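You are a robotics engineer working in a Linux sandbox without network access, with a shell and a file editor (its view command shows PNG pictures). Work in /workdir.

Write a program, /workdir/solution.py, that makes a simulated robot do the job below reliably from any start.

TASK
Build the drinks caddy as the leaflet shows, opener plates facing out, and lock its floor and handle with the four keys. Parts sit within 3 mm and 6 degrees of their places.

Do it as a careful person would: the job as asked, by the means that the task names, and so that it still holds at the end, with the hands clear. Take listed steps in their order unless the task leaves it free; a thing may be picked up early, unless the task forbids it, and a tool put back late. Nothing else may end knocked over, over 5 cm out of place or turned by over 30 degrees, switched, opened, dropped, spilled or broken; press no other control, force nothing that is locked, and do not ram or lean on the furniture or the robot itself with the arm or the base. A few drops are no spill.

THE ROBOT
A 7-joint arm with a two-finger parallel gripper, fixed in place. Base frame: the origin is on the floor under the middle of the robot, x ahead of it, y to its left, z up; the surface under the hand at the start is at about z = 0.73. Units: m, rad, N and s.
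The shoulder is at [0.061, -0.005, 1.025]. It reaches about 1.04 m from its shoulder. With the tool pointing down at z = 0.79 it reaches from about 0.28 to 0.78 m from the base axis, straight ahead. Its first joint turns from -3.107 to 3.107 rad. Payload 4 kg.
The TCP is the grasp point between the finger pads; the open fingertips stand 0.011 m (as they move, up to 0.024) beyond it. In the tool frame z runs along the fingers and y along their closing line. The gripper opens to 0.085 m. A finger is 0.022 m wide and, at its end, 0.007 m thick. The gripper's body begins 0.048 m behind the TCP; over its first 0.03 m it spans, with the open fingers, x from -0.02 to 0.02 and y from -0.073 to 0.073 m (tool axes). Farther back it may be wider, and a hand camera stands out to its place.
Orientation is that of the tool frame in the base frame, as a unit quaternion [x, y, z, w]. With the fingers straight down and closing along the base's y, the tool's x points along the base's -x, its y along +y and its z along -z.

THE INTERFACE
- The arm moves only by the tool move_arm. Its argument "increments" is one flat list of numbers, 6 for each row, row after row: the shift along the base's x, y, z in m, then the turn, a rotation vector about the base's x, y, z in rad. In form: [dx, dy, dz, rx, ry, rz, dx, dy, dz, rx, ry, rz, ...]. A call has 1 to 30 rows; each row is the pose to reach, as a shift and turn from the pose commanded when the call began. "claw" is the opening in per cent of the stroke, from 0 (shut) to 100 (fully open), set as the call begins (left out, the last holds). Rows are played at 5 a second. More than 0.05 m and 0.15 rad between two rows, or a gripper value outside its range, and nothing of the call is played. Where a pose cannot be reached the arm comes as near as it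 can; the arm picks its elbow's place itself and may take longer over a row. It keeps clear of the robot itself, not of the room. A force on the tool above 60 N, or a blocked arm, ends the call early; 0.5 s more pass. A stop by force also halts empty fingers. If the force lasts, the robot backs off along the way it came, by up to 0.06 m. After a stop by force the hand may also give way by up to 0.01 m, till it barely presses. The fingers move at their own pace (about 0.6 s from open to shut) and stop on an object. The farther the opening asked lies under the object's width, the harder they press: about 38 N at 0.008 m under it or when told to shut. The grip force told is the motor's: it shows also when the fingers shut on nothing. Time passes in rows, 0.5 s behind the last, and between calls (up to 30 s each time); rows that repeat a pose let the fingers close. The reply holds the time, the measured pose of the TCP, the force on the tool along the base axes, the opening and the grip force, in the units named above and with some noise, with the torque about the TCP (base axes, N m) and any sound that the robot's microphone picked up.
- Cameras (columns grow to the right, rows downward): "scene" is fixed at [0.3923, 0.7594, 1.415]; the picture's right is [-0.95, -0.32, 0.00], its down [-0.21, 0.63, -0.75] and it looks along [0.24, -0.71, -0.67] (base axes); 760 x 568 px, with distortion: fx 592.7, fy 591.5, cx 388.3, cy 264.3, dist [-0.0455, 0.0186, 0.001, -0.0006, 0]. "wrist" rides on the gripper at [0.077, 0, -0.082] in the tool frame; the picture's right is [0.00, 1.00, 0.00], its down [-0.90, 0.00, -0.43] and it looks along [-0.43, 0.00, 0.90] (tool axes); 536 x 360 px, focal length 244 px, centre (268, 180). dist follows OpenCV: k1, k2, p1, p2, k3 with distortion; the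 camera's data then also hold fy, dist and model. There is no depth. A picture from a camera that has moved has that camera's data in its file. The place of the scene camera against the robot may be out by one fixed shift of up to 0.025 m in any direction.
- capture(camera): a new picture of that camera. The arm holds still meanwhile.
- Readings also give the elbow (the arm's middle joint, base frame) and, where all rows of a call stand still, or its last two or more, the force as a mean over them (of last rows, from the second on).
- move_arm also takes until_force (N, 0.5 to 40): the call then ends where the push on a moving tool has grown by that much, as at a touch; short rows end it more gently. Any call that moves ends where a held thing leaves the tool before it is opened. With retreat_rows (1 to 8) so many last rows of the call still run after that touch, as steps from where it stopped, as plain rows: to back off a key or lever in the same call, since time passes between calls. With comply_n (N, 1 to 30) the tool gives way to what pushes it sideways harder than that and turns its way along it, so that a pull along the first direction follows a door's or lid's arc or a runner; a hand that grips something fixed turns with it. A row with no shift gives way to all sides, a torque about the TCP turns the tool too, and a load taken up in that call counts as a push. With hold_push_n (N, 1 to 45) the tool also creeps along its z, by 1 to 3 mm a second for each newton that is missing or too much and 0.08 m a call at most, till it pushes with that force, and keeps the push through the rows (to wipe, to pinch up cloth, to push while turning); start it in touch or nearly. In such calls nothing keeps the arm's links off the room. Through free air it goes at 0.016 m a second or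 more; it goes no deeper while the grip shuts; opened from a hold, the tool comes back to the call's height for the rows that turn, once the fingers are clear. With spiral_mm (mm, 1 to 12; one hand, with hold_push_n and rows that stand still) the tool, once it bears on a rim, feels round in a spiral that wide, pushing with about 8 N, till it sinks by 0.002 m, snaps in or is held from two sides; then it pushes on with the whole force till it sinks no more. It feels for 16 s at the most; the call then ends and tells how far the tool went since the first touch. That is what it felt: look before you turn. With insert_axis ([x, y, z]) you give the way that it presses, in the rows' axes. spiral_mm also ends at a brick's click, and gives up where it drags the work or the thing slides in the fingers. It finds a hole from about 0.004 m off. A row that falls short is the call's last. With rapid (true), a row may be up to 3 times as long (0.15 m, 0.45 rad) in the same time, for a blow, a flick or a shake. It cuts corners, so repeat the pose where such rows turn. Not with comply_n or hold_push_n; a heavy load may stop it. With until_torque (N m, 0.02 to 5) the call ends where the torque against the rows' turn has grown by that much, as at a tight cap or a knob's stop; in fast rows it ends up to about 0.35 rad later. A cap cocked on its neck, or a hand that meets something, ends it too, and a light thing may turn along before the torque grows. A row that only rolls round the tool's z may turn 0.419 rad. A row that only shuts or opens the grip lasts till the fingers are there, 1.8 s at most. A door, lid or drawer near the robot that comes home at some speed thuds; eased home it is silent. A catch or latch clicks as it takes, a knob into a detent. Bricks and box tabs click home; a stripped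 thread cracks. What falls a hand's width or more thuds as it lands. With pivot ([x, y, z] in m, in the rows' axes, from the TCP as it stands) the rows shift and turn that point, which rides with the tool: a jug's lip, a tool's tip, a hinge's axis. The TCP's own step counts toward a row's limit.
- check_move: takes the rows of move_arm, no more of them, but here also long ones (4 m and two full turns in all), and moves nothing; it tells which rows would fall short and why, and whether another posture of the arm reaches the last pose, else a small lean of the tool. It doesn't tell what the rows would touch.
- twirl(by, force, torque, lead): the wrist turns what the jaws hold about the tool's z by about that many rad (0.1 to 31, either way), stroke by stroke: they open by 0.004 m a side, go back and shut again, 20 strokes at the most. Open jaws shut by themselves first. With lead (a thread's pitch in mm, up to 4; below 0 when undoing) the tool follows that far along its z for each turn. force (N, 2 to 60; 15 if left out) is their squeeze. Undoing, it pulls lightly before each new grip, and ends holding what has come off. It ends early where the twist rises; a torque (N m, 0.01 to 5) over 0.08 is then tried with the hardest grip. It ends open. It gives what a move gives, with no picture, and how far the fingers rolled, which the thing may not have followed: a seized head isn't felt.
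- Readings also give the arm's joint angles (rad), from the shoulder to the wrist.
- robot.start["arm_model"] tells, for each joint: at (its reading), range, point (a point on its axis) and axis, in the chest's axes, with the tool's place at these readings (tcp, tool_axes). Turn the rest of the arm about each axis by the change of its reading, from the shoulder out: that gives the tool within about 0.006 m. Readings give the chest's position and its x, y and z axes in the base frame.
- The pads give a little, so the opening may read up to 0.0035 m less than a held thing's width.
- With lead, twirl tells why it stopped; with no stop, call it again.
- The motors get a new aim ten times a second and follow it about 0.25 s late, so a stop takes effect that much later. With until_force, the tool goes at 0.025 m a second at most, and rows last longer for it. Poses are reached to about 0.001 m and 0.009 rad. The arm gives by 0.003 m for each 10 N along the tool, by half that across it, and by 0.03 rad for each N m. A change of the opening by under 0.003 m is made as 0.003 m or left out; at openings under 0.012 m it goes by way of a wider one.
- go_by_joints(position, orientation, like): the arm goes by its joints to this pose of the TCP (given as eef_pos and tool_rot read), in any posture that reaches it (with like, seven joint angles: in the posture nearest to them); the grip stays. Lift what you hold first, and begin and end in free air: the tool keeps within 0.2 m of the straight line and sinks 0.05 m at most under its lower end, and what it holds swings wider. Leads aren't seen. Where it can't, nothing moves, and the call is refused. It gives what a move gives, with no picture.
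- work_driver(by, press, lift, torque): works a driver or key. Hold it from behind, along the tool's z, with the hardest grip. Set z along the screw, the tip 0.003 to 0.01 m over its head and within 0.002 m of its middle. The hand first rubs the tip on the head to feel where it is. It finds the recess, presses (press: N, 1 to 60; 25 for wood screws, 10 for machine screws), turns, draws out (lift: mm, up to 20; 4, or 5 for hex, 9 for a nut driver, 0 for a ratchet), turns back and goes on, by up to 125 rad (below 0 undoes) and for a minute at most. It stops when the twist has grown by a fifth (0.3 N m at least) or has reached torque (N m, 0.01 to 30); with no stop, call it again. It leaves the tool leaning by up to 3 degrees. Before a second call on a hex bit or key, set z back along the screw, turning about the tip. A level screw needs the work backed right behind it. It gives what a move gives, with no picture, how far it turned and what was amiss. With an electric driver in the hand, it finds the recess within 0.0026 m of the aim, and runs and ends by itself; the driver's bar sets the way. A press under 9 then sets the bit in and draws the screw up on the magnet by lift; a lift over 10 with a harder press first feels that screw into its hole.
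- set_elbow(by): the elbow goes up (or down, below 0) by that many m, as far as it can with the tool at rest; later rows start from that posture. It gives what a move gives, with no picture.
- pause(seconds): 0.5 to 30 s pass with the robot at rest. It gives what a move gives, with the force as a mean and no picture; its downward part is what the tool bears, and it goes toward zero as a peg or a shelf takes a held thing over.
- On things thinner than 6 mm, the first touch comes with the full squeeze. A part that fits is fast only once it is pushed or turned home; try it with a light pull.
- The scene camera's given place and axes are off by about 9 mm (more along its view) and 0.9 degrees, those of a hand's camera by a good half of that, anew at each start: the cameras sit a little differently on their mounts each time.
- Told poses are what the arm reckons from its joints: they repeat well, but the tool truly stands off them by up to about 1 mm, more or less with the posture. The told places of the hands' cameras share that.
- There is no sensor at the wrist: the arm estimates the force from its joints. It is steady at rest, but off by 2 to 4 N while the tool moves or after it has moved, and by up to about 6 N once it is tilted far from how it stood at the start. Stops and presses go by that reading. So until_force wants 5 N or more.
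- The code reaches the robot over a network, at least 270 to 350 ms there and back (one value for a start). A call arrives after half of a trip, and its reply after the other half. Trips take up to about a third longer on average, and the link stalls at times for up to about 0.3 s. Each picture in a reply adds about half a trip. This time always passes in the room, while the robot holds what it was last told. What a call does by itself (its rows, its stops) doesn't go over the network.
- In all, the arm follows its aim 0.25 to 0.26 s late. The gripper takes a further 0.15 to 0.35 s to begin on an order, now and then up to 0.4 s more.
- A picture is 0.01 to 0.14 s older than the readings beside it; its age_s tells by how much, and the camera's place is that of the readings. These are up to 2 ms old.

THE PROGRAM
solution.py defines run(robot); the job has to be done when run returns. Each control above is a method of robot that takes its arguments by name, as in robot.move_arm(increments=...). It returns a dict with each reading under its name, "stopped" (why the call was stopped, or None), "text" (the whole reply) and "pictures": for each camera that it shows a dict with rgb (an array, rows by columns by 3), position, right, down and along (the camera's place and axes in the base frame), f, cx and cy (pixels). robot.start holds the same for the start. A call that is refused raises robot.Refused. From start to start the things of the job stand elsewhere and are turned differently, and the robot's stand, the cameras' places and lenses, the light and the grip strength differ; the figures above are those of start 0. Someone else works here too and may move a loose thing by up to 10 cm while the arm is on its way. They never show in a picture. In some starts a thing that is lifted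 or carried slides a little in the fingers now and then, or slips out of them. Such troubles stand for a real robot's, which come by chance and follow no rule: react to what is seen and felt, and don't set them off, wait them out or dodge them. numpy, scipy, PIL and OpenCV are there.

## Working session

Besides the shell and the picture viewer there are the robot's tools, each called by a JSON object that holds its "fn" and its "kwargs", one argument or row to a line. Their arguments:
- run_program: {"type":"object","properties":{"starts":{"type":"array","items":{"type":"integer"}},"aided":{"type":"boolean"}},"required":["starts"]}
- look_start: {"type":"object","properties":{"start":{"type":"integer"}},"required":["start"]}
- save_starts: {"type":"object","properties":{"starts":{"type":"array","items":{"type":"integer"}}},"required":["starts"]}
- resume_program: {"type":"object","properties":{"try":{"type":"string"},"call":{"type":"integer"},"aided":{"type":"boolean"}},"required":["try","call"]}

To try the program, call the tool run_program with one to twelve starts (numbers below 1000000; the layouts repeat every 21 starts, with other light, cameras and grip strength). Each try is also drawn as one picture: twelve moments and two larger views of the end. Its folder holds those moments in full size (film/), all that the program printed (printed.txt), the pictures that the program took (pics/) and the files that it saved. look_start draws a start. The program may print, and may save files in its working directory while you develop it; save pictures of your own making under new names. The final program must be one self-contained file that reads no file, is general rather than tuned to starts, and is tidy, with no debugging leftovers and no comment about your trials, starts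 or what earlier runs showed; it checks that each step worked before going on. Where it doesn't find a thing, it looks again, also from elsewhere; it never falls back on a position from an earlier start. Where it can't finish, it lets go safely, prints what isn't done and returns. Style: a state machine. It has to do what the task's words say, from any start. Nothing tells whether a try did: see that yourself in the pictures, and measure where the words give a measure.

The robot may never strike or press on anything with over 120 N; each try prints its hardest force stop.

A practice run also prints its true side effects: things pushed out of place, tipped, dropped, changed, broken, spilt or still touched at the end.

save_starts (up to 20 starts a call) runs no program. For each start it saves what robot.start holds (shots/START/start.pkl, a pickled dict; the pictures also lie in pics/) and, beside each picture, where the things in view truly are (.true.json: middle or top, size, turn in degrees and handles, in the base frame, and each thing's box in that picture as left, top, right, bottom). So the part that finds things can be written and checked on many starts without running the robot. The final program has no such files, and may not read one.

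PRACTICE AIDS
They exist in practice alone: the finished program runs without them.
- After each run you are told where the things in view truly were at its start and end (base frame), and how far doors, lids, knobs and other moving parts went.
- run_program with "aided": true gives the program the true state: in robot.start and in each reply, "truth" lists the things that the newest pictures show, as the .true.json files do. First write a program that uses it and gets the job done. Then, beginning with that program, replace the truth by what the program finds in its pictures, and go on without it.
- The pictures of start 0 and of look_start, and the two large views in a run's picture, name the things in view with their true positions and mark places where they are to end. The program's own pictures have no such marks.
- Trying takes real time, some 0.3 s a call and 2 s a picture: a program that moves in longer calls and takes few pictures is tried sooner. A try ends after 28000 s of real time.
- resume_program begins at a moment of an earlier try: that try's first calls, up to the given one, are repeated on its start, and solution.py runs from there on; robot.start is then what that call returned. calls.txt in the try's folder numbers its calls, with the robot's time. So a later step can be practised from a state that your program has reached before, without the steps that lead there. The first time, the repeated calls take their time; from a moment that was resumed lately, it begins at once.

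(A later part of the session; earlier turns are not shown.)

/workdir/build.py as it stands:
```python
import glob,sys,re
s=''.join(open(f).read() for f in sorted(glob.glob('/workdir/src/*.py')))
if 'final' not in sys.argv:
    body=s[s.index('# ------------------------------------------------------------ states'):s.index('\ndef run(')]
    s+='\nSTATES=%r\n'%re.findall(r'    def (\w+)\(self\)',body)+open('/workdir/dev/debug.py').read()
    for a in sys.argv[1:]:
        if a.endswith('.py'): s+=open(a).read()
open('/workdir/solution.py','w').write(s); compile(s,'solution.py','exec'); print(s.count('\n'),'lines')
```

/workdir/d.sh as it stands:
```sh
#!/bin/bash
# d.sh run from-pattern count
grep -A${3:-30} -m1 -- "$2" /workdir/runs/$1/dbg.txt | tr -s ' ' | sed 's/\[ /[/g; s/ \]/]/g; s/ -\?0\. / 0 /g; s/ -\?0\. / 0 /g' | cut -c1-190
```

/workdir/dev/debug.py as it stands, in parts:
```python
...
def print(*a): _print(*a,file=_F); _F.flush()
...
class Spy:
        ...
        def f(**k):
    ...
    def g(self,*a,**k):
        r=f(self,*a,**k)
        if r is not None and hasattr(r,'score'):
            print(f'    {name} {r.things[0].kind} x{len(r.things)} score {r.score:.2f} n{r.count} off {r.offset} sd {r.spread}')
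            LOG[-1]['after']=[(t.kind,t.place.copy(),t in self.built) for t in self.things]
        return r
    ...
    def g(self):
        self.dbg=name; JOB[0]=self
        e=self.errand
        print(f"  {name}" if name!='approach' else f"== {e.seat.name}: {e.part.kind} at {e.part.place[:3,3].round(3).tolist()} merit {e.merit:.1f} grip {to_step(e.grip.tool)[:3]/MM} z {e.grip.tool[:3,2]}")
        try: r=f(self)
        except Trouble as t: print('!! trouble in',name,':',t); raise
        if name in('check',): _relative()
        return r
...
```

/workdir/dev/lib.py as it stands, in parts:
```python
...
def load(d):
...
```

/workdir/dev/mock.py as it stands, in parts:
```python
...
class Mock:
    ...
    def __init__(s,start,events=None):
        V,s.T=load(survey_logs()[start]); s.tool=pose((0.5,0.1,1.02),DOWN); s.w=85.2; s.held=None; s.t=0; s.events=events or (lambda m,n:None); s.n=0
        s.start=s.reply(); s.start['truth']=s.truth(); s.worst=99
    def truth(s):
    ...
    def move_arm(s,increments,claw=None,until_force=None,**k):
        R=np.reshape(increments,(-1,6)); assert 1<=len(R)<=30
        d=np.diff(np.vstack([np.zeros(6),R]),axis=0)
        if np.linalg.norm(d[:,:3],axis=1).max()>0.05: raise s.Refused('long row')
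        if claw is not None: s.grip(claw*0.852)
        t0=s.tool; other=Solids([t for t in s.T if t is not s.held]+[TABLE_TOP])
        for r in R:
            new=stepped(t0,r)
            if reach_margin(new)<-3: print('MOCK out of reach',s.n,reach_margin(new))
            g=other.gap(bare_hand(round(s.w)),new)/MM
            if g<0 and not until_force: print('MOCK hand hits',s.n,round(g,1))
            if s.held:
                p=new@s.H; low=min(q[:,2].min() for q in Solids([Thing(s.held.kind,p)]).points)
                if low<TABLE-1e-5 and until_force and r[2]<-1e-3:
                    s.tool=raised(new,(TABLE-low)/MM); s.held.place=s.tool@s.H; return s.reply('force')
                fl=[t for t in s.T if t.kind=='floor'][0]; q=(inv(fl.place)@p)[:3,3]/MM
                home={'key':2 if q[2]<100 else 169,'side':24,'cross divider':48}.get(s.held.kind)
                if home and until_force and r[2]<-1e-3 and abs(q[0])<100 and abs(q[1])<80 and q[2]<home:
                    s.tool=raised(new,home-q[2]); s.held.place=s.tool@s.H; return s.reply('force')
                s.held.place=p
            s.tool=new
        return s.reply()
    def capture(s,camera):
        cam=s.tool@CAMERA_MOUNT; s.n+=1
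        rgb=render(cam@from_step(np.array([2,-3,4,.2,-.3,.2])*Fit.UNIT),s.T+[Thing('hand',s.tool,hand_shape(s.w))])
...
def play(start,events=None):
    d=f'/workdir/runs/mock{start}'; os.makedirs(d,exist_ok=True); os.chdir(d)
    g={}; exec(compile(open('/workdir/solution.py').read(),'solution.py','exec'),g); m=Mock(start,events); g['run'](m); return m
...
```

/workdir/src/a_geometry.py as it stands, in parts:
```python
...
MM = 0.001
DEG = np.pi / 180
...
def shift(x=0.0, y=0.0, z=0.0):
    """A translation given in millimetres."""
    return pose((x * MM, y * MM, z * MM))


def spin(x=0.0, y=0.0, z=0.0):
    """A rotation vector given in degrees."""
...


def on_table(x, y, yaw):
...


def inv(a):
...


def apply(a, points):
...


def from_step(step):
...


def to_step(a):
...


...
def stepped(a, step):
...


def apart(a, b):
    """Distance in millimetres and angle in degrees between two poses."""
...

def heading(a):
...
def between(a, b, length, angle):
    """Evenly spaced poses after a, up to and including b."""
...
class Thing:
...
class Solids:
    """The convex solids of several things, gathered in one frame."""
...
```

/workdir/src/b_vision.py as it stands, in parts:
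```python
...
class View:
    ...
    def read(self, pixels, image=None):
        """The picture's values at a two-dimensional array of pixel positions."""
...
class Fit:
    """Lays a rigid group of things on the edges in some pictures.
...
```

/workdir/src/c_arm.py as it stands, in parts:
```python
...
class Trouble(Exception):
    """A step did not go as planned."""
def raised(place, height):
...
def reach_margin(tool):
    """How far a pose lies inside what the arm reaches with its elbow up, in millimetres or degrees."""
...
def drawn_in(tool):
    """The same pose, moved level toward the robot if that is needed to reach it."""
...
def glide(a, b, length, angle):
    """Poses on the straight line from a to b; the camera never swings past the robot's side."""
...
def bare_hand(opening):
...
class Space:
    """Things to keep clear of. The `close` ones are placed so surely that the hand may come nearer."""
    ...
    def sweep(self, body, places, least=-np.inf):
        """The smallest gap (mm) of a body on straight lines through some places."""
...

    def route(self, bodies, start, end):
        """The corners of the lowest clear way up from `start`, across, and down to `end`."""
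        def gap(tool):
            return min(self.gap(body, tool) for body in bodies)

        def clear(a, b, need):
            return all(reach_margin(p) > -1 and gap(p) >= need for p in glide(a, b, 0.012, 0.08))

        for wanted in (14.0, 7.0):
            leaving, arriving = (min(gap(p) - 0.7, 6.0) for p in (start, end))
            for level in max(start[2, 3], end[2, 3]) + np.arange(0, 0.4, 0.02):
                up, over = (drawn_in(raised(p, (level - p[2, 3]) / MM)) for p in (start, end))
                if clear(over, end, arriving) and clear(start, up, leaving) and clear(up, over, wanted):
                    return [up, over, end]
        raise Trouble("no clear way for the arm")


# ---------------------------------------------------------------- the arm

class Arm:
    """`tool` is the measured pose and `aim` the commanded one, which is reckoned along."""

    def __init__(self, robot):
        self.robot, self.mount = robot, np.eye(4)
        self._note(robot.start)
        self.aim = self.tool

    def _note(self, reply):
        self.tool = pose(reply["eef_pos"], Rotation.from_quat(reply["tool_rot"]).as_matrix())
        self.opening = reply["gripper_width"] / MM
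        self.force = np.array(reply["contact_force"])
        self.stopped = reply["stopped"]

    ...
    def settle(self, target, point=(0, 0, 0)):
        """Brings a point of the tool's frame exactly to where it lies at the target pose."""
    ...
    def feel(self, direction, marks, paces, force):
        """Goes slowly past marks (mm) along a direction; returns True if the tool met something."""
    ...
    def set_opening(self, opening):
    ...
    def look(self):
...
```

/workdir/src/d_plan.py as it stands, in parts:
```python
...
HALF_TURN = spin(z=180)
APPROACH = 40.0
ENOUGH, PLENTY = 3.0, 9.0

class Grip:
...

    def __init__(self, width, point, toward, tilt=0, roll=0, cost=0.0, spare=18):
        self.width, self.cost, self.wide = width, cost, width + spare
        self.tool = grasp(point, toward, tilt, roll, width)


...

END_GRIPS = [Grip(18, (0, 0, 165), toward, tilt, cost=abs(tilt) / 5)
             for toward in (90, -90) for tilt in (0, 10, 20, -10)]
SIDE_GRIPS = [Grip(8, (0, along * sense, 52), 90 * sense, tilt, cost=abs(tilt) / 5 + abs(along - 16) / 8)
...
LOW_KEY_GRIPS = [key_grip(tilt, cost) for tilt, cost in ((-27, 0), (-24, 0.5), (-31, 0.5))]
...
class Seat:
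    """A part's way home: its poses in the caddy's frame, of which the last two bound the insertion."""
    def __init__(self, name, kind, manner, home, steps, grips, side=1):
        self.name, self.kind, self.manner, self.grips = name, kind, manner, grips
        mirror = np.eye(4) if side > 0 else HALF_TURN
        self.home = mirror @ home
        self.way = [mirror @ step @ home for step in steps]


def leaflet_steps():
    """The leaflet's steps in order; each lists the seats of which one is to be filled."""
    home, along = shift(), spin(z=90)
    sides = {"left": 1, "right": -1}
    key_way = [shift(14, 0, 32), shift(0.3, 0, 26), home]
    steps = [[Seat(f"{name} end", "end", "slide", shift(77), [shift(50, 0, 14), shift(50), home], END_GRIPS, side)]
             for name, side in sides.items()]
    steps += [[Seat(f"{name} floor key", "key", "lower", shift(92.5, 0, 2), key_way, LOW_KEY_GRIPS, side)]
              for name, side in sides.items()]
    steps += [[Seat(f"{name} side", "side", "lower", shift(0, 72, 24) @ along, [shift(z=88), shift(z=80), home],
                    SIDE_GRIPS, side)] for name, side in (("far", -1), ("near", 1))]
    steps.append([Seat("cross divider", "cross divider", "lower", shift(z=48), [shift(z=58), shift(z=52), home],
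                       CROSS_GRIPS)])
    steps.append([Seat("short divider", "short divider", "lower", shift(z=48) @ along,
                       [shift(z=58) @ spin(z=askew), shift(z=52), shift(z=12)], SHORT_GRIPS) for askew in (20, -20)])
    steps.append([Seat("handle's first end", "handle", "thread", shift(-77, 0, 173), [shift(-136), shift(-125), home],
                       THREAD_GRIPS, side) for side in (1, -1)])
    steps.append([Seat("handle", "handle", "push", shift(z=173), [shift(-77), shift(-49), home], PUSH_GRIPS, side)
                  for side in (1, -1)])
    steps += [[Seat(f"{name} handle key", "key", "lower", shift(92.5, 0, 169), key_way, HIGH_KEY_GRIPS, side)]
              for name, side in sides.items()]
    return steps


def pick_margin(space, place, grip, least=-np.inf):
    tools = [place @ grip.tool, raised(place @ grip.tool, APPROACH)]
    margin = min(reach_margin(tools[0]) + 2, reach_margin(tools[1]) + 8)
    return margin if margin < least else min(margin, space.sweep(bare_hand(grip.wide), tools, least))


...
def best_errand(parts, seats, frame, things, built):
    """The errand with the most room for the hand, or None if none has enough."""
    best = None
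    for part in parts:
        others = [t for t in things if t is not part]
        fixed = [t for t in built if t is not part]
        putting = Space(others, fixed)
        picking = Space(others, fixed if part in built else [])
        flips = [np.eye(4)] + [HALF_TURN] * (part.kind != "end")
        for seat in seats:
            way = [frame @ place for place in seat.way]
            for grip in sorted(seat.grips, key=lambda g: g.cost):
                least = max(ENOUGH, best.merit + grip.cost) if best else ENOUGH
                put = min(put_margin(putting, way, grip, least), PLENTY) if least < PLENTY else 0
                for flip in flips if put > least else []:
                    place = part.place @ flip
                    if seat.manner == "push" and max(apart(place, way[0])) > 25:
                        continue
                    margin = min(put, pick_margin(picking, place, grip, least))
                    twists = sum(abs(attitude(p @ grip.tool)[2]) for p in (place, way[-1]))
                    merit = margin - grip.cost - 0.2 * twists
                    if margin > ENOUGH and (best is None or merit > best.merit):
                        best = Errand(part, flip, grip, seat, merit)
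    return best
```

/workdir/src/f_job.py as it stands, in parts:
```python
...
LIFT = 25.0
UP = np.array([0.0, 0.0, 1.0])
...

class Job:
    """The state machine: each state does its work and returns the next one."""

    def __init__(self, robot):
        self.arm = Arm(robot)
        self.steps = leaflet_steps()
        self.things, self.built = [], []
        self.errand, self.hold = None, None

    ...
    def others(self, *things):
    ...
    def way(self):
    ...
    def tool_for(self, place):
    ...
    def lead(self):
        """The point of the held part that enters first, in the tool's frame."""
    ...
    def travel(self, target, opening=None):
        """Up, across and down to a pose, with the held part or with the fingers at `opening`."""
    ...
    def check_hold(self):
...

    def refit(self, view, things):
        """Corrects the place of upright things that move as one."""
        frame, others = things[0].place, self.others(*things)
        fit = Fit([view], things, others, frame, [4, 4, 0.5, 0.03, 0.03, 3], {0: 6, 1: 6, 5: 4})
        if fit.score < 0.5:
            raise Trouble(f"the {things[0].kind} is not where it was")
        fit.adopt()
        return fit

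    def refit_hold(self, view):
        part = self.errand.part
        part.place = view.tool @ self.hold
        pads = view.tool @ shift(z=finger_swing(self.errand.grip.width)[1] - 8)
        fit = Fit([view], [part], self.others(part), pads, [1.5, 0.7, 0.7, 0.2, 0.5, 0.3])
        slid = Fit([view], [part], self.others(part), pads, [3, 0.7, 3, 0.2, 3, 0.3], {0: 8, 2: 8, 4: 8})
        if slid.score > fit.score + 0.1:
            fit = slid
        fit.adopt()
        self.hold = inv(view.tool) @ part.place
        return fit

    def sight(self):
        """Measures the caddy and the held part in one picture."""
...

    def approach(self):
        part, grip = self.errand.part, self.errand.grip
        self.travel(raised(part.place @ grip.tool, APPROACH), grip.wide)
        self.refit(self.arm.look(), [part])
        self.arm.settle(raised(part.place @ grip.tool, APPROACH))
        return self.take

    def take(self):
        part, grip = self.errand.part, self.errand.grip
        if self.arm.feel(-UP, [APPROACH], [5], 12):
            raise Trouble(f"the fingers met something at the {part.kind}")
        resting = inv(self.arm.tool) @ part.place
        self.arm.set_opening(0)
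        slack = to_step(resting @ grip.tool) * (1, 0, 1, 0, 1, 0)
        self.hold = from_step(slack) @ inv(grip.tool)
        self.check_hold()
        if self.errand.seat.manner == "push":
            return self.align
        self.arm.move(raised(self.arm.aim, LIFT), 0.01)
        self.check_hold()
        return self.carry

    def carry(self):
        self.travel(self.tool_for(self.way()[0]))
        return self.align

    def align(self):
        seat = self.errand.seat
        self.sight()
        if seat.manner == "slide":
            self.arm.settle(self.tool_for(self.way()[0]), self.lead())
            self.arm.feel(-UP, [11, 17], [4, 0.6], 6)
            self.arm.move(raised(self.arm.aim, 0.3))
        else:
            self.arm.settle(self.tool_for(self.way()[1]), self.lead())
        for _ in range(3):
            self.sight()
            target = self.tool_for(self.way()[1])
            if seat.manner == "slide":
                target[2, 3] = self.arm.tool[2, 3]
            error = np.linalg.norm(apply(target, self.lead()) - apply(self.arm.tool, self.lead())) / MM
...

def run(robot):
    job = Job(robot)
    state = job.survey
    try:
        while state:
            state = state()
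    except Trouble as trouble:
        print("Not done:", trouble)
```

```bash
cd /workdir; ./d.sh 014_start1 "RESULT" 40; echo; grep -E "^    fit|RESULT|truth|hold y|move 22|!!" runs/014_start16/dbg.txt | tr -s ' ' | cut -c1-200; ./d.sh 014_start16 "left floor key" 60
```

```text
RESULT [array([118.81, -5.5 , -5.88])]
 truth floor [0.557, 0.027, 0.742] -96.0 t0: end[118, -8, 0]/-6/t0 key[-10, 133, 0]/-42/t0
 [44] 87s move 3 [0. 0 55. 0 0 0.] -> [0.5771, 0.1428, 0.975] R[0. 0 0.1] F[1.5, 0.8, -1.2] T[-0.08, 0.27, -0.13] w25.6 el1.37 
 choose
== right end: end at [0.614, -0.124, 0.738] merit 9.0 grip [-0. 0 189.4] z [0. 0 -1.]
 [45] 88s move 1 [-0.38 0.42 27.64 0.04 0.05 0.02] -> [0.5769, 0.1427, 1.0019] R[-0. -0.1 -0.] F[0.7, 0.1, -0.9] T[-0.04, 0.04, -0.06] w25.6 el1.37 
 [46] 90s move 1 [0. 0 0 0 0 0.] c42 -> [0.577, 0.1428, 1.0022] R[-0. 0 -0.1] F[1.3, -0.8, -1.0] T[0.13, 0.15, 0.02] w35.6 el1.37 
 [47] 92s move 6 [36.96 -266.77 0.15 -0.13 -0.42 9.29] -> [0.614, -0.1242, 1.0024] R[0. -0.1 9.7] F[0.1, 1.4, -0.4] T[-0.06, 0.01, -0.18] w35.6 el1.35 
 [48] 93s move 1 [0. 0.06 -20. -0.04 -0.07 -0.08] -> [0.6145, -0.1237, 0.9823] R[-0.1 0.1 -0.1] F[-0.2, 1.5, -0.9] T[-0.26, 0.12, -0.12] w35.6 el1.35 
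 [49] picture 13
 refit end x1 score 0.89 n157 off [0.94 -0.89 -0.51 0.02 0 -0.11] sd [0.11 0.13 0.17 0.03 0.03 0.07]
 [50] 95s move 1 [-1.17 -0.98 -0.48 0 0 0.] -> [0.6132, -0.1253, 0.9823] R[0.1 -0.1 -0.] F[0.8, 1.3, -0.4] T[-0.11, 0.11, 0.06] w35.6 el1.35 
 take
 [51] 98s move 11 [0. 0 -55. 0 0 0.] u12 -> [0.6136, -0.1246, 0.9264] R[0. 0.1 0.] F[0.0, 0.6, -0.3] T[-0.11, 0.11, 0.1] w35.6 el1.34 
 [52] 99s move 1 [0. 0 0 0 0 0.] c0 -> [0.6136, -0.1246, 0.9263] R[-0. -0.1 -0.] F[0.0, 0.6, -0.1] T[-0.1, 0.1, 0.09] w18.1 el1.34 
 [53] 101s move 3 [0. 0 25. 0 0 -0.] -> [0.6127, -0.1247, 0.9521] R[0. 0.1 0.] F[-0.4, 0.4, -3.6] T[-0.05, -0.07, -0.02] w18.1 el1.34 
 carry
 [54] 102s move 1 [-0.36 0.13 20.19 0.04 0.1 0.03] -> [0.6127, -0.1244, 0.9717] R[0. 0 0.] F[0.1, 0.4, -4.0] T[0.06, -0.04, 0.05] w18.1 el1.35 
 [55] 104s move 3 [-69.5 24.88 0.12 -0.08 0.03 -3.64] -> [0.5424, -0.0999, 0.9725] R[-0.1 -0.6 -3.9] F[1.4, 1.0, -2.8] T[-0.05, 0.35, -0.14] w18.1 el1.39 
 [56] 105s move 2 [0.24 0.05 -39.82 0.02 0.18 0.08] -> [0.5441, -0.099, 0.9438] R[-0.3 0.5 0.1] F[-4.6, 1.0, 19.2] T[0.06, 0.27, -0.09] w18.1 el1.38 
!! trouble in carry : the arm did not get to its pose (None)
Not done: the arm did not get to its pose (None)
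cpu 2

 fit floor 0.9 285 moved [-0.17 -0.36 -0.38 0. 0. -0.03] rel 
 fit floor 0.93 345 moved [-0.1 -0.06 -0.09 -0.01 0.01 0.03] rel 
 fit end 0.87 239 moved [-0.52 1.33 0.3 -0.05 -0.01 0.02] rel [49.72 1.24 0.38 0.1 -0.04 -0.16]
 hold y 0.27033852818503235 rot [-2.07 1.18 0.13 0.27 0.35 -0.07]
 [42] 78s move 22 [ -0. -52.74 0.42 0. 0. 0. ] -> [0.5249, 0.1237, 0.9201] R[ 0.2 0.1 -0.1] F[0.9, 1.5, 0.1] T[0.2, -0.11, 0.05] w18.0 el1.38 
 fit end 0.85 240 moved [ 0.52 1.39 -0.11 -0.04 -0.01 0.4 ] rel [-0.97 0.24 -0.05 0.11 -0.03 0.1 ]
 fit floor 0.95 251 moved [-1.52 -1.02 -0.11 -0.01 0. -0.35] rel 
RESULT [array([77.54, 1.73, 0.45])]
 truth floor [0.521, 0.048, 0.742] -92.0 t0: end[77, 0, 0]/1/t0 handle[107, -112, 0]/-1/t0
 fit floor 0.87 255 moved [ 0.44 -0.21 0.11 -0. -0. -0.06] rel 
 fit floor 0.86 267 moved [-0.06 0.1 0.12 0. -0. 0.05] rel 
 fit end 0.85 237 moved [ 0.62 -1.54 0.13 0.03 0.01 0.03] rel [50.89 -1.51 -0.02 -0.12 0.03 -0.1 ]
 hold y -0.10619438975037476 rot [-2.93 1.03 0.83 0.34 0.49 -0.18]
 [64] 115s move 22 [ 3.1 53.83 0.38 0. 0. 0. ] -> [0.5226, -0.0255, 0.9207] R[-0.7 0. 0.1] F[-0.7, -4.1, -1.1] T[-0.12, -0.34, 0.12] w18.0 el1.39 
 fit end 0.82 205 moved [ 2.05 -1.5 0.13 0.06 -0.04 -0.64] rel [ 0.54 -0.13 0. -0.1 -0.02 -0.65]
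 fit floor 0.87 236 moved [42. -2.14 -0.11 -0.01 -0. -3.01] rel 
 fit end 0.27 131 moved [29.55 -3.51 -0.36 -0. 0. -3.46] rel [-141.61 -4.11 -0.4 -0.03 -0.19 -179.99]
RESULT [array([64.61, 4.11, 0.01]), array([-119.5 , -4.02, -177.64])]
 truth floor [0.525, 0.09, 0.742] -95.0 t0: end[76, 2, 0]/0/t0 end[-120, -6, 0]/-177/t0 handle[71, -106, 0]/2/t0
 truth floor [0.524, 0.091, 0.742] -95.0 t0: end[77, 0, 0]/0/t0 end[-124, -8, 0]/-177/t0 handle[70, -107, 0]/2/t0 key[93, 0, 2]/0/t0
!! trouble in align : the floor is not where it was
== left floor key: key at [0.413, 0.238, 0.73] merit 5.9 grip [16.64 0 49.77] z [-0.45 0 -0.89]
 [68] 120s move 1 [0. 0 0 0 0 0.] c49 -> [0.5231, -0.0252, 0.976] R[-0.1 0 0.] F[-0.5, -0.7, 0.1] T[0.12, -0.31, -0.06] w41.5 el1.40 
 [69] 123s move 9 [-100.75 277.45 0.36 -12.32 24.81 57.71] -> [0.4213, 0.2523, 0.9757] R[-12.4 24.8 57.9] F[1.5, -0.3, 0.1] T[0.09, -0.15, -0.04] w41.5 el1.33 
 [70] 125s move 4 [0.23 -0.1 -156.28 0.04 0.02 -0.07] -> [0.4221, 0.2518, 0.8188] R[0.3 0.3 -0.3] F[-1.6, -1.6, 0.4] T[0.21, -0.58, 0.01] w41.5 el1.27 
 [71] picture 17
 refit key x1 score 1.00 n75 off [-1.61 -0.59 -1.22 0 0 -0.32] sd [0.28 0.04 0.2 0.03 0.03 0.45]
 [72] 126s move 1 [-0.31 -1.68 -0.93 0 0 0.] -> [0.4214, 0.2502, 0.8192] R[-0. 0.1 -0.1] F[-1.3, -1.1, 0.8] T[0.45, -0.55, 0.0] w41.5 el1.27 
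 take
 [73] 129s move 8 [0. 0 -40. 0 0 0.] u12 -> [0.4219, 0.251, 0.7788] R[0. 0 0.2] F[-0.1, -2.7, 2.0] T[0.56, -0.23, 0.14] w41.5 el1.25 
 [74] 131s move 1 [0. 0 0 0 0 0.] c0 -> [0.422, 0.2509, 0.7793] R[0. 0 0.] F[-0.1, -2.7, 2.3] T[0.59, -0.22, 0.13] w27.9 el1.25 
 [75] 132s move 3 [0. 0 25. 0 0 0.] -> [0.4217, 0.2498, 0.8041] R[-0. 0 -0.2] F[-1.5, -1.7, 1.2] T[0.45, -0.44, 0.05] w27.9 el1.26 
 carry
 [76] 134s move 2 [-0.02 -0.46 30.1 0.03 0.07 -0.06] -> [0.4219, 0.25, 0.8341] R[0.2 0 0.1] F[-2.9, -1.2, 0.3] T[0.08, -0.67, 0.09] w27.9 el1.28 
 [77] 136s move 5 [113.78 -37.47 -0.04 -0.23 -0.47 28.35] -> [0.5358, 0.2127, 0.8337] R[-0.4 -0.3 28.2] F[-0.9, -3.2, -0.6] T[0.06, -0.42, -0.01] w27.9 el1.26 
 [78] 137s move 1 [-0.08 -0.09 -19.92 0.03 -0.06 0.01] -> [0.536, 0.2126, 0.8141] R[-0. -0.2 0.] F[-1.4, -1.5, -1.6] T[0.13, -0.55, 0.23] w27.9 el1.25 
 align
 [79] picture 18
 refit_hold key x1 score 1.00 n64 off [-0.18 0.63 0 0.05 -1.33 -0.09] sd [0.29 0.08 0.33 0.18 0.31 0.24]
 refit floor x3 score 0.98 n196 off [0.15 0.69 -0.19 0.02 0.01 -0.28] sd [0.09 0.1 0.1 0.03 0.03 0.06]
 [80] 138s move 1 [-2.02 -13.67 -6.17 1.35 -0.19 -0.33] -> [0.5333, 0.199, 0.8078] R[1.5 -0.2 -0.5] F[-1.4, -1.7, 1.1] T[0.29, -0.34, 0.24] w27.9 el1.25 
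 [81] 139s move 1 [0.19 -0.12 0.03 0 0 -0.] -> [0.5339, 0.198, 0.8075] R[0. 0 0.] F[-1.1, -1.9, 0.9] T[0.2, -0.2, 0.24] w27.9 el1.25 
 [82] picture 19
 refit_hold key x1 score 0.90 n65 off [0.38 0.08 -0.26 -0.02 -0.55 -0.04] sd [0.35 0.1 0.39 0.18 0.31 0.24]
 refit floor x3 score 0.98 n225 off [0.23 -0.11 0 0.02 0.01 -0.09] sd [0.08 0.09 0.09 0.03 0.03 0.05]
 [83] 141s move 1 [0.08 -0.09 0.07 0.52 -0.05 -0.06] -> [0.5343, 0.1982, 0.8081] R[0.7 -0.3 0.1] F[-1.3, -2.0, 1.6] T[0.38, -0.2, 0.13] w27.9 el1.26 
 [84] 142s move 1 [-0.38 -0.08 -0.03 0 0 -0.] -> [0.534, 0.1981, 0.8078] R[0. 0.1 -0.1] F[-1.2, -2.1, 1.6] T[0.4, -0.19, 0.14] w27.9 el1.26 
 insert
 [85] 146s move 14 [0.03 -0.34 -28. 0 0 0.] u8 -> [0.5336, 0.1984, 0.7819] R[-0.1 -0.1 -0.1] F[-1.5, -3.7, 4.7] T[0.47, -0.07, 0.22] w27.9 el1.24 
 short 0.1
 release
 [86] 148s move 1 [0. 0 0 0 0 0.] c43 -> [0.5336, 0.1984, 0.7819] R[0. 0 0.] F[-1.0, -3.5, 1.0] T[0.56, -0.17, 0.27] w36.9 el1.24 
 [87] 149s move 3 [1.36 14.03 33.35 -0.09 0.14 0.04] -> [0.535, 0.2124, 0.8133] R[0. 0 0.2] F[-1.8, -2.3, 0.4] T[0.47, -0.47, 0.08] w36.9 el1.25 
 check
 [88] picture 20
 refit floor x4 score 0.98 n248 off [1.56 0.21 -0.14 0.01 0.02 0.12] sd [0.09 0.1 0.09 0.03 0.03 0.06]
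 truth floor [0.524, 0.091, 0.742] -95.0 t0: end[77, 0, 0]/0/t0 end[-124, -8, 0]/-177/t0 handle[70, -107, 0]/2/t0 key[93, 0, 2]/0/t0
 choose
== right floor key: key at [0.452, -0.14, 0.73] merit 5.8 grip [16.64 0 49.77] z [-0.45 0 -0.89]
 [89] 152s move 5 [0.01 0.25 186.12 0.07 -0.16 -0.05] -> [0.5344, 0.2121, 0.9985] R[-0. 0 -0.2] F[-1.7, -2.3, 2.0] T[0.38, -0.46, 0.25] w36.9 el1.32 
 [90] 154s move 1 [0. 0 0 0 0 0.] c49 -> [0.5345, 0.2123, 0.9994] R[0. 0 0.] F[-1.8, -2.5, 2.0] T[0.45, -0.42, 0.15] w41.8 el1.32 
 [91] 157s move 8 [-68.6 -343.75 0.38 -1.46 1.44 -53.76] -> [0.4658, -0.1319, 0.9998] R[-1.3 1.5 -53.8] F[0.6, -1.8, 1.5] T[0.28, -0.11, -0.08] w41.8 el1.37 
 [92] 159s move 5 [0.14 0.14 -180.01 -0.04 -0.01 0.04] -> [0.4664, -0.1326, 0.8206] R[1.1 0 -0.6] F[1.5, -2.3, -0.3] T[0.44, 0.0, 0.04] w41.8 el1.31 
 [93] picture 21
 refit key x1 score 1.00 n73 off [-1.85 -1.46 -1.5 0 0 -0.27] sd [0.28 0.04 0.2 0.03 0.03 0.43]
 [94] 160s move 1 [-0.83 -1.91 -1.75 0 0 -0.] -> [0.4654, -0.1334, 0.8188] R[-0.9 0.3 0.6] F[1.5, -2.1, 2.9] T[0.68, -0.25, -0.06] w41.8 el1.31 
 take
 [95] 163s move 8 [0. 0 -40. 0 0 0.] u12 -> [0.4657, -0.1333, 0.7778] R[0.1 -0.1 -0.] F[0.5, -0.7, 3.6] T[0.3, -0.26, 0.01] w41.8 el1.28 
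 [96] 165s move 1 [0. 0 0 0 0 0.] c0 -> [0.4654, -0.1334, 0.7781] R[-0.1 0 0.] F[0.2, -0.7, 4.3] T[0.27, -0.19, -0.17] w27.9 el1.28 
 [97] 166s move 3 [0. 0 25. 0 0 0.] -> [0.465, -0.1338, 0.8026] R[-0.2 -0.2 0.2] F[0.8, -1.1, -0.2] T[0.23, 0.15, -0.18] w27.9 el1.30 
 carry
 [98] 167s move 1 [-0.37 -0.2 29.99 -0.15 -0.07 0.14] -> [0.4649, -0.1333, 0.8328] R[-0.5 0 0.5] F[-0.6, -0.6, 0.7] T[0.17, -0.31, 0.22] w27.9 el1.31 
 [99] 172s move 19 [49.17 101.58 0.07 0.03 -0.17 -126.08] -> [0.5144, -0.0332, 0.833] R[0.3 -0.4 -126.1] F[2.2, 1.1, 0.2] T[-0.36, -0.02, 0.42] w27.9 el1.34 
 [100] 173s move 1 [-0.08 0.34 -19.99 -0.05 0 -0.08] -> [0.5142, -0.0327, 0.8188] R[0.2 0 0.2] F[-1.0, -0.2, 12.3] T[-0.14, 0.11, 0.39] w27.9 el1.34 
 align
 [101] picture 22
 refit_hold key x1 score 1.00 n66 off [-2.18 0.78 1. -0.05 0.14 0.1] sd [0.27 0.08 0.3 0.18 0.31 0.22]
!! trouble in align : the floor is not where it was
Not done: the floor is not where it was
cpu 3
```

View /workdir/runs/014_start16/film.png

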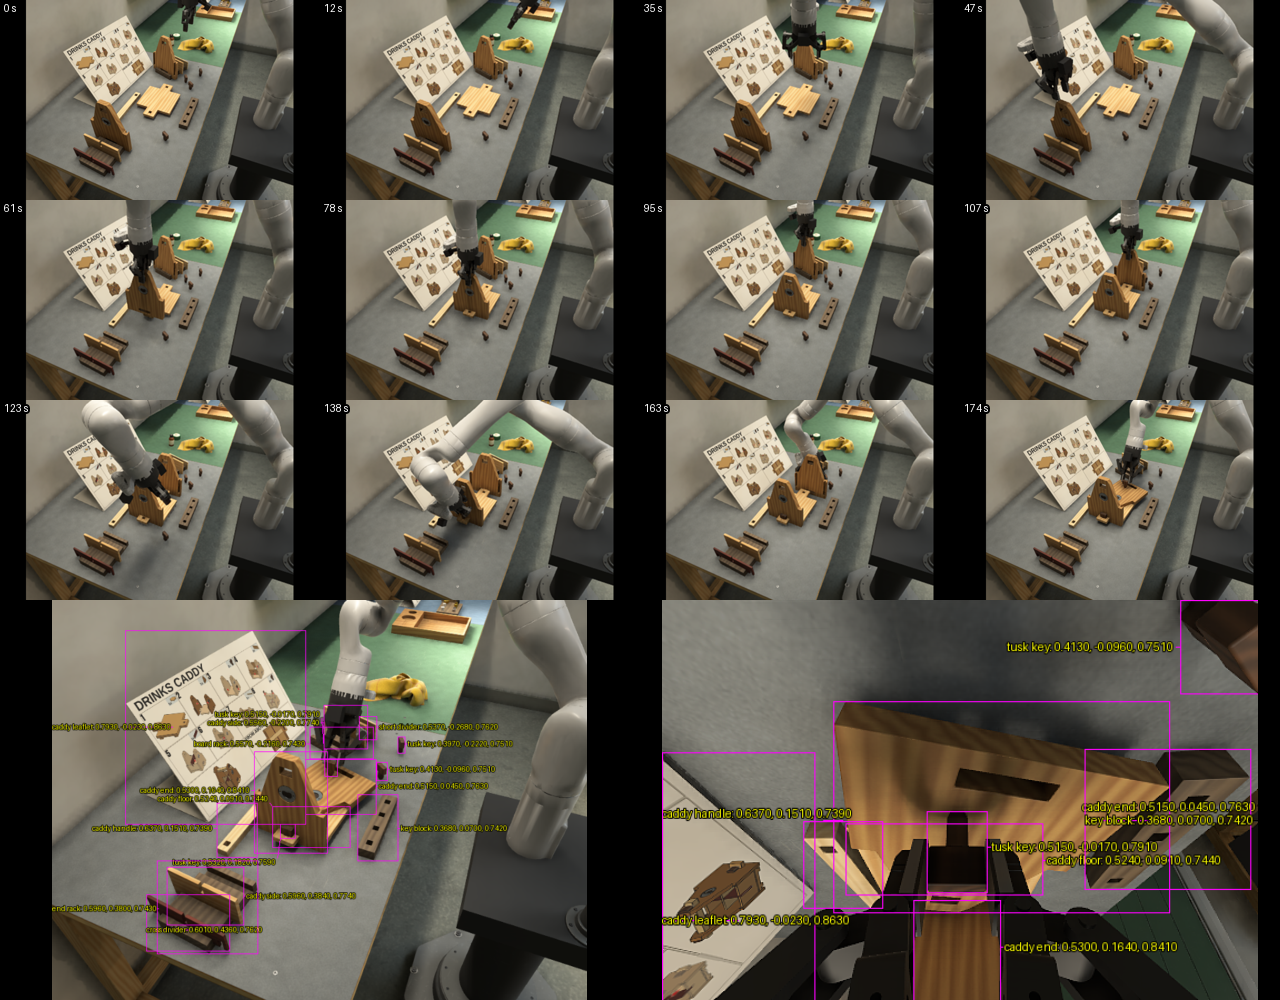

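```bash
cd /workdir/dev; cat lib.py; cat > t_route.py <<'E'
from lib import *
L=pickle.load(open('/workdir/runs/014_start4/log.pkl','rb'))[-1]
T=[Thing(k,p) for k,p,b in L['after']]; B=[t for t,(k,p,b) in zip(T,L['after']) if b]
part=T[L['part']]; g=LOW_KEY_GRIPS[0]; seat=leaflet_steps()[2][0]
sp=Space([t for t in T if t is not part],B)
a=raised(part.place@g.tool,25); b=B[0].place@seat.way[0]@g.tool
body=[bare_hand(28),Solids([Thing('key',inv(g.tool))])]
gap=lambda p:min(sp.gap(x,p) for x in body)
print(gap(a),gap(b),reach_margin(a),reach_margin(b))
for level in max(a[2,3],b[2,3])+np.arange(0,0.4,0.04):
    up,over=(drawn_in(raised(p,(level-p[2,3])/MM)) for p in (a,b))
    print(round(level,2),[(round(min(gap(p) for p in glide(x,y,.012,.08)),1),round(min(reach_margin(p) for p in glide(x,y,.012,.08)),1)) for x,y in((a,up),(up,over),(over,b))])
E
python t_route.py | sed 's/np.float64//g'
```

```text
import glob,pickle,time,sys
for f in sorted(glob.glob('/workdir/src/*.py')): exec(compile(open(f).read(),f,'exec'))
np.set_printoptions(precision=2,suppress=True,linewidth=200)
def survey_logs():
    out={}
    for d in glob.glob('/workdir/runs/00[678]_start*')+glob.glob('/workdir/runs/*_svy*'):
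        out[int(d.split('start')[1])]=d
    return dict(sorted(out.items()))
def load(d):
    L=pickle.load(open(d+'/log.pkl','rb'))
    T={}
    for x in L:
        for t in x.get('truth') or []:
            if 'yaw' in t and 'size' in t: T[(t['name'],tuple(t['centre']))]=t
    things=[]
    for t in T.values():
        k=t['name'].replace('caddy ','').replace('tusk ','').replace('end rack','rack').replace('board rack','rack')
        if k not in SHAPES: continue
        p=on_table(*t['centre'][:2],t['yaw']*DEG); p[2,3]=t['foot_top_z'][0]
        if t['name']=='end rack': p=p@spin(z=180)
        if k=='leaflet': p=p@spin(z=90)@shift(-96.5)
        things.append(Thing(k,p))
    V=[View(x['pictures']['wrist'],x['gripper_width']*1000,np.eye(4)) for x in L[1:] if 'wrist' in x['pictures']]
    return V,things
def draw(view,things,others=(),sc=2,box=None):
    im=cv2.resize(view.rgb,None,fx=sc,fy=sc,interpolation=cv2.INTER_CUBIC).clip(0,255); im=((im/255)**0.8*255).astype(np.uint8)
    for t in things:
        g=Samples(view,[t],Solids([o for o in list(things)+list(others) if o is not t and o.kind!='hand']),3)
        if not g.count: continue
        ok=g.match(np.zeros(g.count),0.8)[1]>0.2
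        for u,o in zip(g.pixels,ok): cv2.circle(im,tuple(np.rint(((u+0.5)*sc-0.5)*16).astype(int).tolist()),14,(0,255,0) if o else (255,0,255),-1,cv2.LINE_AA,4)
    if box: im=im[box[1]*sc:box[3]*sc,box[0]*sc:box[2]*sc]
    return im
def sheet(ims,W=2150,name='/workdir/pics/a.png'):
    x=y=h=0; pl=[]
    for im in ims:
        if x+im.shape[1]>W: x=0;y+=h+2;h=0
        pl.append((x,y)); x+=im.shape[1]+2; h=max(h,im.shape[0])
    M=np.zeros((y+h,max(a+im.shape[1] for (a,b),im in zip(pl,ims)),3),np.uint8)
    for (a,b),im in zip(pl,ims): M[b:b+im.shape[0],a:a+im.shape[1]]=im
    cv2.imwrite(name,M[...,::-1])
15.0 13.999999999999453 39.79216068853633 13.100386250445405
0.81 [(15.0, (38.4)), ((-32.6), (13.1)), ((14.0), (13.1))]
0.85 [(15.0, (33.6)), ((-13.9), (8.4)), ((14.0), (9.8))]
0.89 [(15.0, (28.4)), ((-9.7), (8.0)), ((12.2), (9.3))]
0.93 [(15.0, (22.9)), ((-5.0), (6.2)), ((5.9), (7.6))]
0.97 [(15.0, (17.0)), ((-4.8), (3.1)), ((0.3), (4.6))]
1.01 [(15.0, (10.8)), (15.0, (-0.1)), ((-4.8), (1.5))]
1.05 [(15.0, (4.2)), (15.0, (-3.3)), ((-4.4), (-1.6))]
1.09 [(15.0, (-2.9)), (15.0, (-6.6)), ((-4.9), (-4.8))]
1.13 [(15.0, (-10.9)), (15.0, (-10.0)), ((-4.8), (-8.1))]
1.17 [(15.0, (-20.6)), (15.0, (-19.1)), ((-4.9), (-11.5))]
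```

```bash
cd /workdir; python - <<'E'
s=open('src/c_arm.py').read()
a=s.index("    def route(self, bodies, start, end):"); b=s.index("# ---------------------------------------------------------------- the arm")
s=s[:a]+'''    def route(self, bodies, start, end):
        """The corners of a clear way from `start` to `end`: up, across and down if that can be."""
        def gap(tool):
            return min(self.gap(body, tool) for body in bodies)

        def clear(a, b, need=12.0):
            return all(reach_margin(p) > -1 and gap(p) >= need for p in glide(a, b, 0.012, 0.08)[::-1])

        leaving, arriving = (min(gap(p) - 0.7, 6.0) for p in (start, end))
        for level in max(start[2, 3], end[2, 3]) + np.arange(0, 0.4, 0.02):
            up, over = (drawn_in(raised(p, (level - p[2, 3]) / MM)) for p in (start, end))
            if clear(end, over, arriving) and clear(start, up, leaving) and clear(up, over):
                return [up, over, end]

        chance = np.random.default_rng(0)
        trees = [[[start]], [[end]]]
        for round_ in range(1500):
            side = round_ % 2
            path = trees[side][chance.integers(len(trees[side]))]
            step = chance.normal((0, 0, 0.04, 0, 0, 0), (0.05, 0.05, 0.04, 0.1, 0.1, 0.2)) * chance.uniform(0.3, 1.5)
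            node = stepped(path[-1], step)
            if gap(node) < 12 or not clear(path[-1], node, 12.0 if len(path) > 1 else (leaving, arriving)[side]):
                continue
            trees[side].append(path + [node])
            for other in sorted(trees[1 - side][1:], key=lambda p: len(p) * 40 + apart(p[-1], node)[0])[:2]:
                if clear(node, other[-1]):
                    corners = path + [node] + other[::-1]
                    return (corners[::-1] if side else corners)[1:]
        raise Trouble("no clear way for the arm")


'''+s[b:]
open('src/c_arm.py','w').write(s)

s=open('src/d_plan.py').read()
s=s.replace("APPROACH = 40.0\n","")
s=s.replace('''    def __init__(self, width, point, toward, tilt=0, roll=0, cost=0.0, spare=18):
        self.width, self.cost, self.wide = width, cost, width + spare
''','''    def __init__(self, width, point, toward, tilt=0, roll=0, cost=0.0, spare=18, approach=40.0):
        self.width, self.cost, self.wide, self.approach = width, cost, width + spare, approach
''')
s=s.replace("cost=abs(tilt) / 5)\n             for toward","cost=abs(tilt) / 5, approach=60)\n             for toward")
s=s.replace("raised(place @ grip.tool, APPROACH)","raised(place @ grip.tool, grip.approach)")
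s=s.replace('''        mirror = np.eye(4) if side > 0 else HALF_TURN
        self.home = mirror @ home
        self.way = [mirror @ step @ home for step in steps]
''','''        self.mirror = np.eye(4) if side > 0 else HALF_TURN
        self.home = self.mirror @ home
        self.way = [self.mirror @ step @ home for step in steps]


def end_askew(hand, depth, aside, angle):
    """An end whose mortise has its leading wall (on the side `hand`) at `depth` and `aside` of the tenon's flank."""
    return shift(depth, hand * (25 + aside)) @ spin(z=hand * angle) @ shift(9, -hand * 25.5)


def end_seat(name, side, hand):
    outside = end_askew(hand, 117, 3.5, 9) @ shift(-77)
    seat = Seat(name, "end", "slide", shift(77), [raised(outside, 14), outside, shift()], END_GRIPS, side)
    seat.hand = hand
    return seat
''')
s=s.replace('''[[Seat(f"{name} end", "end", "slide", shift(77), [shift(50, 0, 14), shift(50), home], END_GRIPS, side)]
             for name, side in sides.items()]''','''[[end_seat(f"{name} end", side, hand) for hand in (1, -1)] for name, side in sides.items()]''')
s=s.replace('''        for seat in seats:
            way = [frame @ place for place in seat.way]
''','''        for seat in seats:
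            way = [frame @ place for place in seat.way]
            if seat.manner == "slide" and Space([t for t in others if t not in built]).sweep(
                    Solids([Thing(part.kind, np.eye(4))]), [raised(p, 30) for p in way]) < ENOUGH:
                continue
''') if False else s
open('src/d_plan.py','w').write(s)

s=open('src/f_job.py').read()
a=s.index("    def approach(self):"); b=s.index("\ndef run(")
s=s[:a]+'''    def approach(self):
        part, grip = self.errand.part, self.errand.grip
        self.travel(raised(part.place @ grip.tool, grip.approach), grip.wide)
        self.refit(self.arm.look(), [part])
        self.arm.settle(raised(part.place @ grip.tool, grip.approach))
        return self.take

    def take(self):
        part, grip = self.errand.part, self.errand.grip
        if self.arm.feel(-UP, [grip.approach], [5], 12):
            raise Trouble(f"the fingers met something at the {part.kind}")
        self.grasp()
        self.tries = 0
        if self.errand.seat.manner == "push":
            return self.align
        self.arm.move(raised(self.arm.aim, LIFT), 0.01)
        self.check_hold()
        return self.carry

    def carry(self):
        self.travel(self.tool_for(self.way()[0]))
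        return self.stand_end if self.errand.seat.manner == "slide" else self.align

    def stand_end(self):
        """Stands the end on the table before its tenon and takes it anew, so that it is truly upright."""
        part = self.errand.part
        self.sight()
        self.arm.settle(self.tool_for(self.way()[0]), self.lead())
        if not self.arm.feel(-UP, [10, 19], [4, 0.6], 6):
            raise Trouble("the end does not meet the table")
        self.check_hold()
        self.arm.set_opening(part_opening(self.errand.grip))
        self.hold = None
        part.place = on_table(*part.place[:2, 3], heading(part.place))
        view = self.arm.look()
        self.refit(view, [part])
        self.refit(view, self.built)
        self.grasp()
        return self.hook_end

    def hook_end(self):
        """Lays one wall of the mortise against the tenon and swings the other wall round its corner."""
        seat, floor = self.errand.seat, self.built[0]
        moves = [(117, 3.5, 9), (107.3, 3.5, 9), (107.3, -1.5, 9), (105, -2.3, 0), (98, -1.6, -0.7)]
        self.slide([self.frame @ seat.mirror @ end_askew(seat.hand, *move) for move in moves], 1.5)
        before = floor.place
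        self.refit(self.arm.look(), self.built, (0, -10 * seat.mirror[0, 0]))
        if abs((inv(before) @ floor.place)[0, 3]) < 4 * MM:
            return self.slide_end
        self.retry(f"the {seat.name} does not go on its tenon")
        self.slide([self.errand.part.place @ shift(10)], 2)
        return self.hook_end

    def slide_end(self):
        self.slide([self.frame @ self.errand.seat.home @ shift(x) for x in (26, -3)], 3)
        return self.release

    def align(self):
        self.sight()
        self.arm.settle(self.tool_for(self.way()[1]), self.lead())
        for _ in range(3):
            self.sight()
            target = self.tool_for(self.way()[1])
            error = np.linalg.norm(apply(target, self.lead()) - apply(self.arm.tool, self.lead())) / MM
            self.arm.settle(target, self.lead())
            if error < 1.2:
                break
        return self.insert

    def insert(self):
        start, home = self.way()[-2:]
        manner = self.errand.seat.manner
        run = (home[:3, 3] - start[:3, 3]) / MM
        length = np.linalg.norm(run)
        beyond = 2.0 * (manner == "lower" and self.errand.part.kind != "short divider")
        entry = self.arm.aim
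        self.arm.feel(run / length, [10, length - 4, length + beyond], [1.5, 5, 1.5], 8)
        self.check_hold()
        short = (home[:3, 3] - self.errand.part.place[:3, 3]) @ run / length / MM
        print("    short", round(short, 1))
        if short < 3.5:
            return self.release
        self.retry(f"the {self.errand.seat.name} stops {short:.0f} mm short")
        self.arm.move(entry, 0.008)
        return self.align

    def release(self):
        part, seat = self.errand.part, self.errand.seat
        back = self.tool_for(self.way()[0]) if part.kind == "key" else raised(self.arm.aim, self.errand.grip.approach)
        self.arm.set_opening(part_opening(self.errand.grip))
        self.hold = None
        part.place = self.frame @ seat.home
        self.arm.move(back, 0.015)
        return self.check

    def check(self):
        part, seat = self.errand.part, self.errand.seat
        view = self.arm.look()
        if part not in self.built:
            self.built.append(part)
        self.refit(view, [t for t in self.built if t is not part])
        part.place = self.frame @ seat.home
        fit = Fit([view], [part], self.others(part), part.place, [2, 2, 3, 1, 1, 1], {0: 5, 1: 5, 2: 8})
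        print("    seated", round(fit.score, 2), fit.count, fit.offset)
        self.steps.pop(0)
        return self.choose

'''+s[b:]
a=s.index("    def refit(self"); b=s.index("    def refit_hold")
s=s[:a]+'''    def retry(self, reason):
        self.tries += 1
        print("!! retry", reason)
        if self.tries > 4:
            raise Trouble(reason)

    def grasp(self):
        grip = self.errand.grip
        resting = inv(self.arm.tool) @ self.errand.part.place
        self.arm.set_opening(0)
        slack = to_step(resting @ grip.tool) * (1, 0, 1, 0, 1, 0)
        self.hold = from_step(slack) @ inv(grip.tool)
        self.check_hold()

    def slide(self, places, pace):
        """Slides the held part over the table through some places, `pace` millimetres at a time."""
        now = self.errand.part.place
        start, poses = on_table(*now[:2, 3], heading(now)), []
        for a, b in zip([start] + places, places):
            a, b = (on_table(*p[:2, 3], heading(p)) for p in (a, b))
            poses += [raised(p @ inv(start) @ self.arm.aim, 0.2) for p in between(a, b, pace * MM, 0.7 * pace * DEG)]
        if not self.arm.play(poses):
            raise Trouble(f"the {self.errand.part.kind} does not slide")
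        self.check_hold()

    def refit(self, view, things, shifts=(0,)):
        """Corrects the place of upright things that move as one; they may have slid by one of `shifts` along x."""
        fits = []
        for slid in shifts:
            move = things[0].place @ shift(slid) @ inv(things[0].place)
            guess = [Thing(t.kind, move @ t.place) for t in things]
            fits.append(Fit([view], guess, self.others(*things), guess[0].place, [4, 4, 0.5, 0.03, 0.03, 3], {0: 6, 1: 6, 5: 4}))
        fit = max(fits, key=lambda f: f.score)
        if fit.score < 0.5:
            raise Trouble(f"the {things[0].kind} is not where it was")
        for thing, moved in zip(things, fit.moved()):
            thing.place = moved.place
        return fit

'''+s[b:]
s=s.replace("class Job:","def part_opening(grip):\n    return grip.width + 9\n\n\nclass Job:")
open('src/f_job.py','w').write(s)
E
python build.py; cd dev; python t_route.py >/dev/null; for s in 4 14; do python mock.py $s | tail -4; done
```

```text
1236 lines
!! trouble in align : the floor is not where it was
Not done: the floor is not where it was

mock 4 124 calls 5 s
!! trouble in align : the floor is not where it was
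Not done: the floor is not where it was

mock 14 115 calls 6 s
```

```bash
cd /workdir; python - <<'E'
s=open('dev/mock.py').read()
s=s.replace("            s.held=None\n","""            fl=[t for t in s.T if t.kind=='floor'][0]
            for st in leaflet_steps():
                for se in st:
                    for f in (np.eye(4),HALF_TURN):
                        for f2 in (np.eye(4),HALF_TURN):
                            h=fl.place@f@se.home@f2
                            if se.kind==s.held.kind and max(apart(h,s.held.place))<5: s.held.place=h
            s.held=None
""")
open('dev/mock.py','w').write(s)
E
cd dev; for s in 4 14; do python mock.py $s | tail -4; done; grep -E "seated|==" ../runs/mock4/dbg.txt | cut -c1-150
```

```text
!! trouble in align : the floor is not where it was
Not done: the floor is not where it was

mock 4 125 calls 6 s
!! trouble in align : the floor is not where it was
Not done: the floor is not where it was

mock 14 115 calls 6 s
== left end: end at [0.564, 0.441, 0.738] merit 8.7 grip [  0.    0.  189.4] z [-0. -0. -1.]
    seated 0.9 158 [ 0.66  0.35  0.7   0.26 -0.2  -0.29]
== right end: end at [0.577, -0.023, 0.738] merit 8.9 grip [ -0.    0.  189.4] z [ 0. -0. -1.]
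    seated 0.94 158 [-0.5   0.69 -0.56  0.24  0.17 -0.23]
== left floor key: key at [0.472, 0.07, 0.73] merit 6.0 grip [16.64  0.   49.77] z [-0.45 -0.   -0.89]
    seated 1.0 52 [-0.33  0.07 -0.23  0.08  0.59 -0.38]
== right floor key: key at [0.564, 0.039, 0.73] merit 5.8 grip [16.64  0.   49.77] z [-0.45 -0.   -0.89]
    seated 1.0 47 [ 3.26  0.11  1.96 -0.25 -1.1   0.24]
== far side: side at [0.57, 0.497, 0.738] merit 8.3 grip [-0.   16.   76.48] z [ 0. -0. -1.]
```

```bash
cd /workdir; ./d.sh mock4 "far side" 30 | tail -12; cat dev/show.py; cd dev; python show.py mock4 $(grep picture ../runs/mock4/dbg.txt | tail -1 | awk '{print $3}')b
```

```text
 [120] 140s move 4 [0. -0.01 -120. 0 0.01 -0.] -> [0.6285, 0.2592, 0.917] R[0. 0 0.] F[0, 0, 0] T[0, 0, 0] w8.0 el1.40 
 align
 [121] picture 28
 refit_hold side x1 score 0.82 n128 off [-0.08 0.01 0.2 0.05 0.12 0.05] sd [0.07 0.02 0.35 0.07 0.06 0.03]
 refit floor x5 score 1.00 n1 off [1.47 3.15 0.02 0 0 -2.66] sd [3.82 3.09 0.5 0.03 0.03 2.1]
 [122] 141s move 3 [-7.59 -2.11 -25.27 -16.48 -7.68 -4.22] -> [0.6209, 0.2571, 0.8917] R[-16.4 -7.7 -4.2] F[0, 0, 0] T[0, 0, 0] w8.0 el1.40 
 [123] 142s move 1 [-9.24 32.23 -6.6 0 0 0.] -> [0.6117, 0.2894, 0.8851] R[0. 0 0.] F[0, 0, 0] T[0, 0, 0] w8.0 el1.40 
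 [124] picture 29
 refit_hold side x1 score 0.89 n91 off [-0.06 0.01 -0.47 -0.01 -0.37 0.02] sd [0.13 0.03 0.24 0.13 0.24 0.03]
!! trouble in align : the floor is not where it was
Not done: the floor is not where it was
cpu 8
from lib import *
def entries(run):
    L=pickle.load(open(f"/workdir/runs/{run}"+'/log.pkl','rb')) if '/' not in run else pickle.load(open(run,'rb'))
    for x in L: x['picture']['rgb']=cv2.imdecode(x['picture']['rgb'],1)
    return L
def view_of(x): return View(x['picture'],x['opening'],x['mount'])
def things_of(x,key='after'): return [Thing(k,p) for k,p,b in x.get(key) or x['things']]
if __name__=='__main__':
    run=sys.argv[1]; L=entries(run+'/' if 0 else run); ims=[]; sc=2 if len(sys.argv)<=6 else 1
    for a in sys.argv[2:]:
        x=L[int(a.rstrip('rb'))]; v=view_of(x)
        ims.append(draw(v,[] if a[-1]=='r' else things_of(x,'things' if a[-1]=='b' else 'after'),sc=sc))
    sheet(ims)
```

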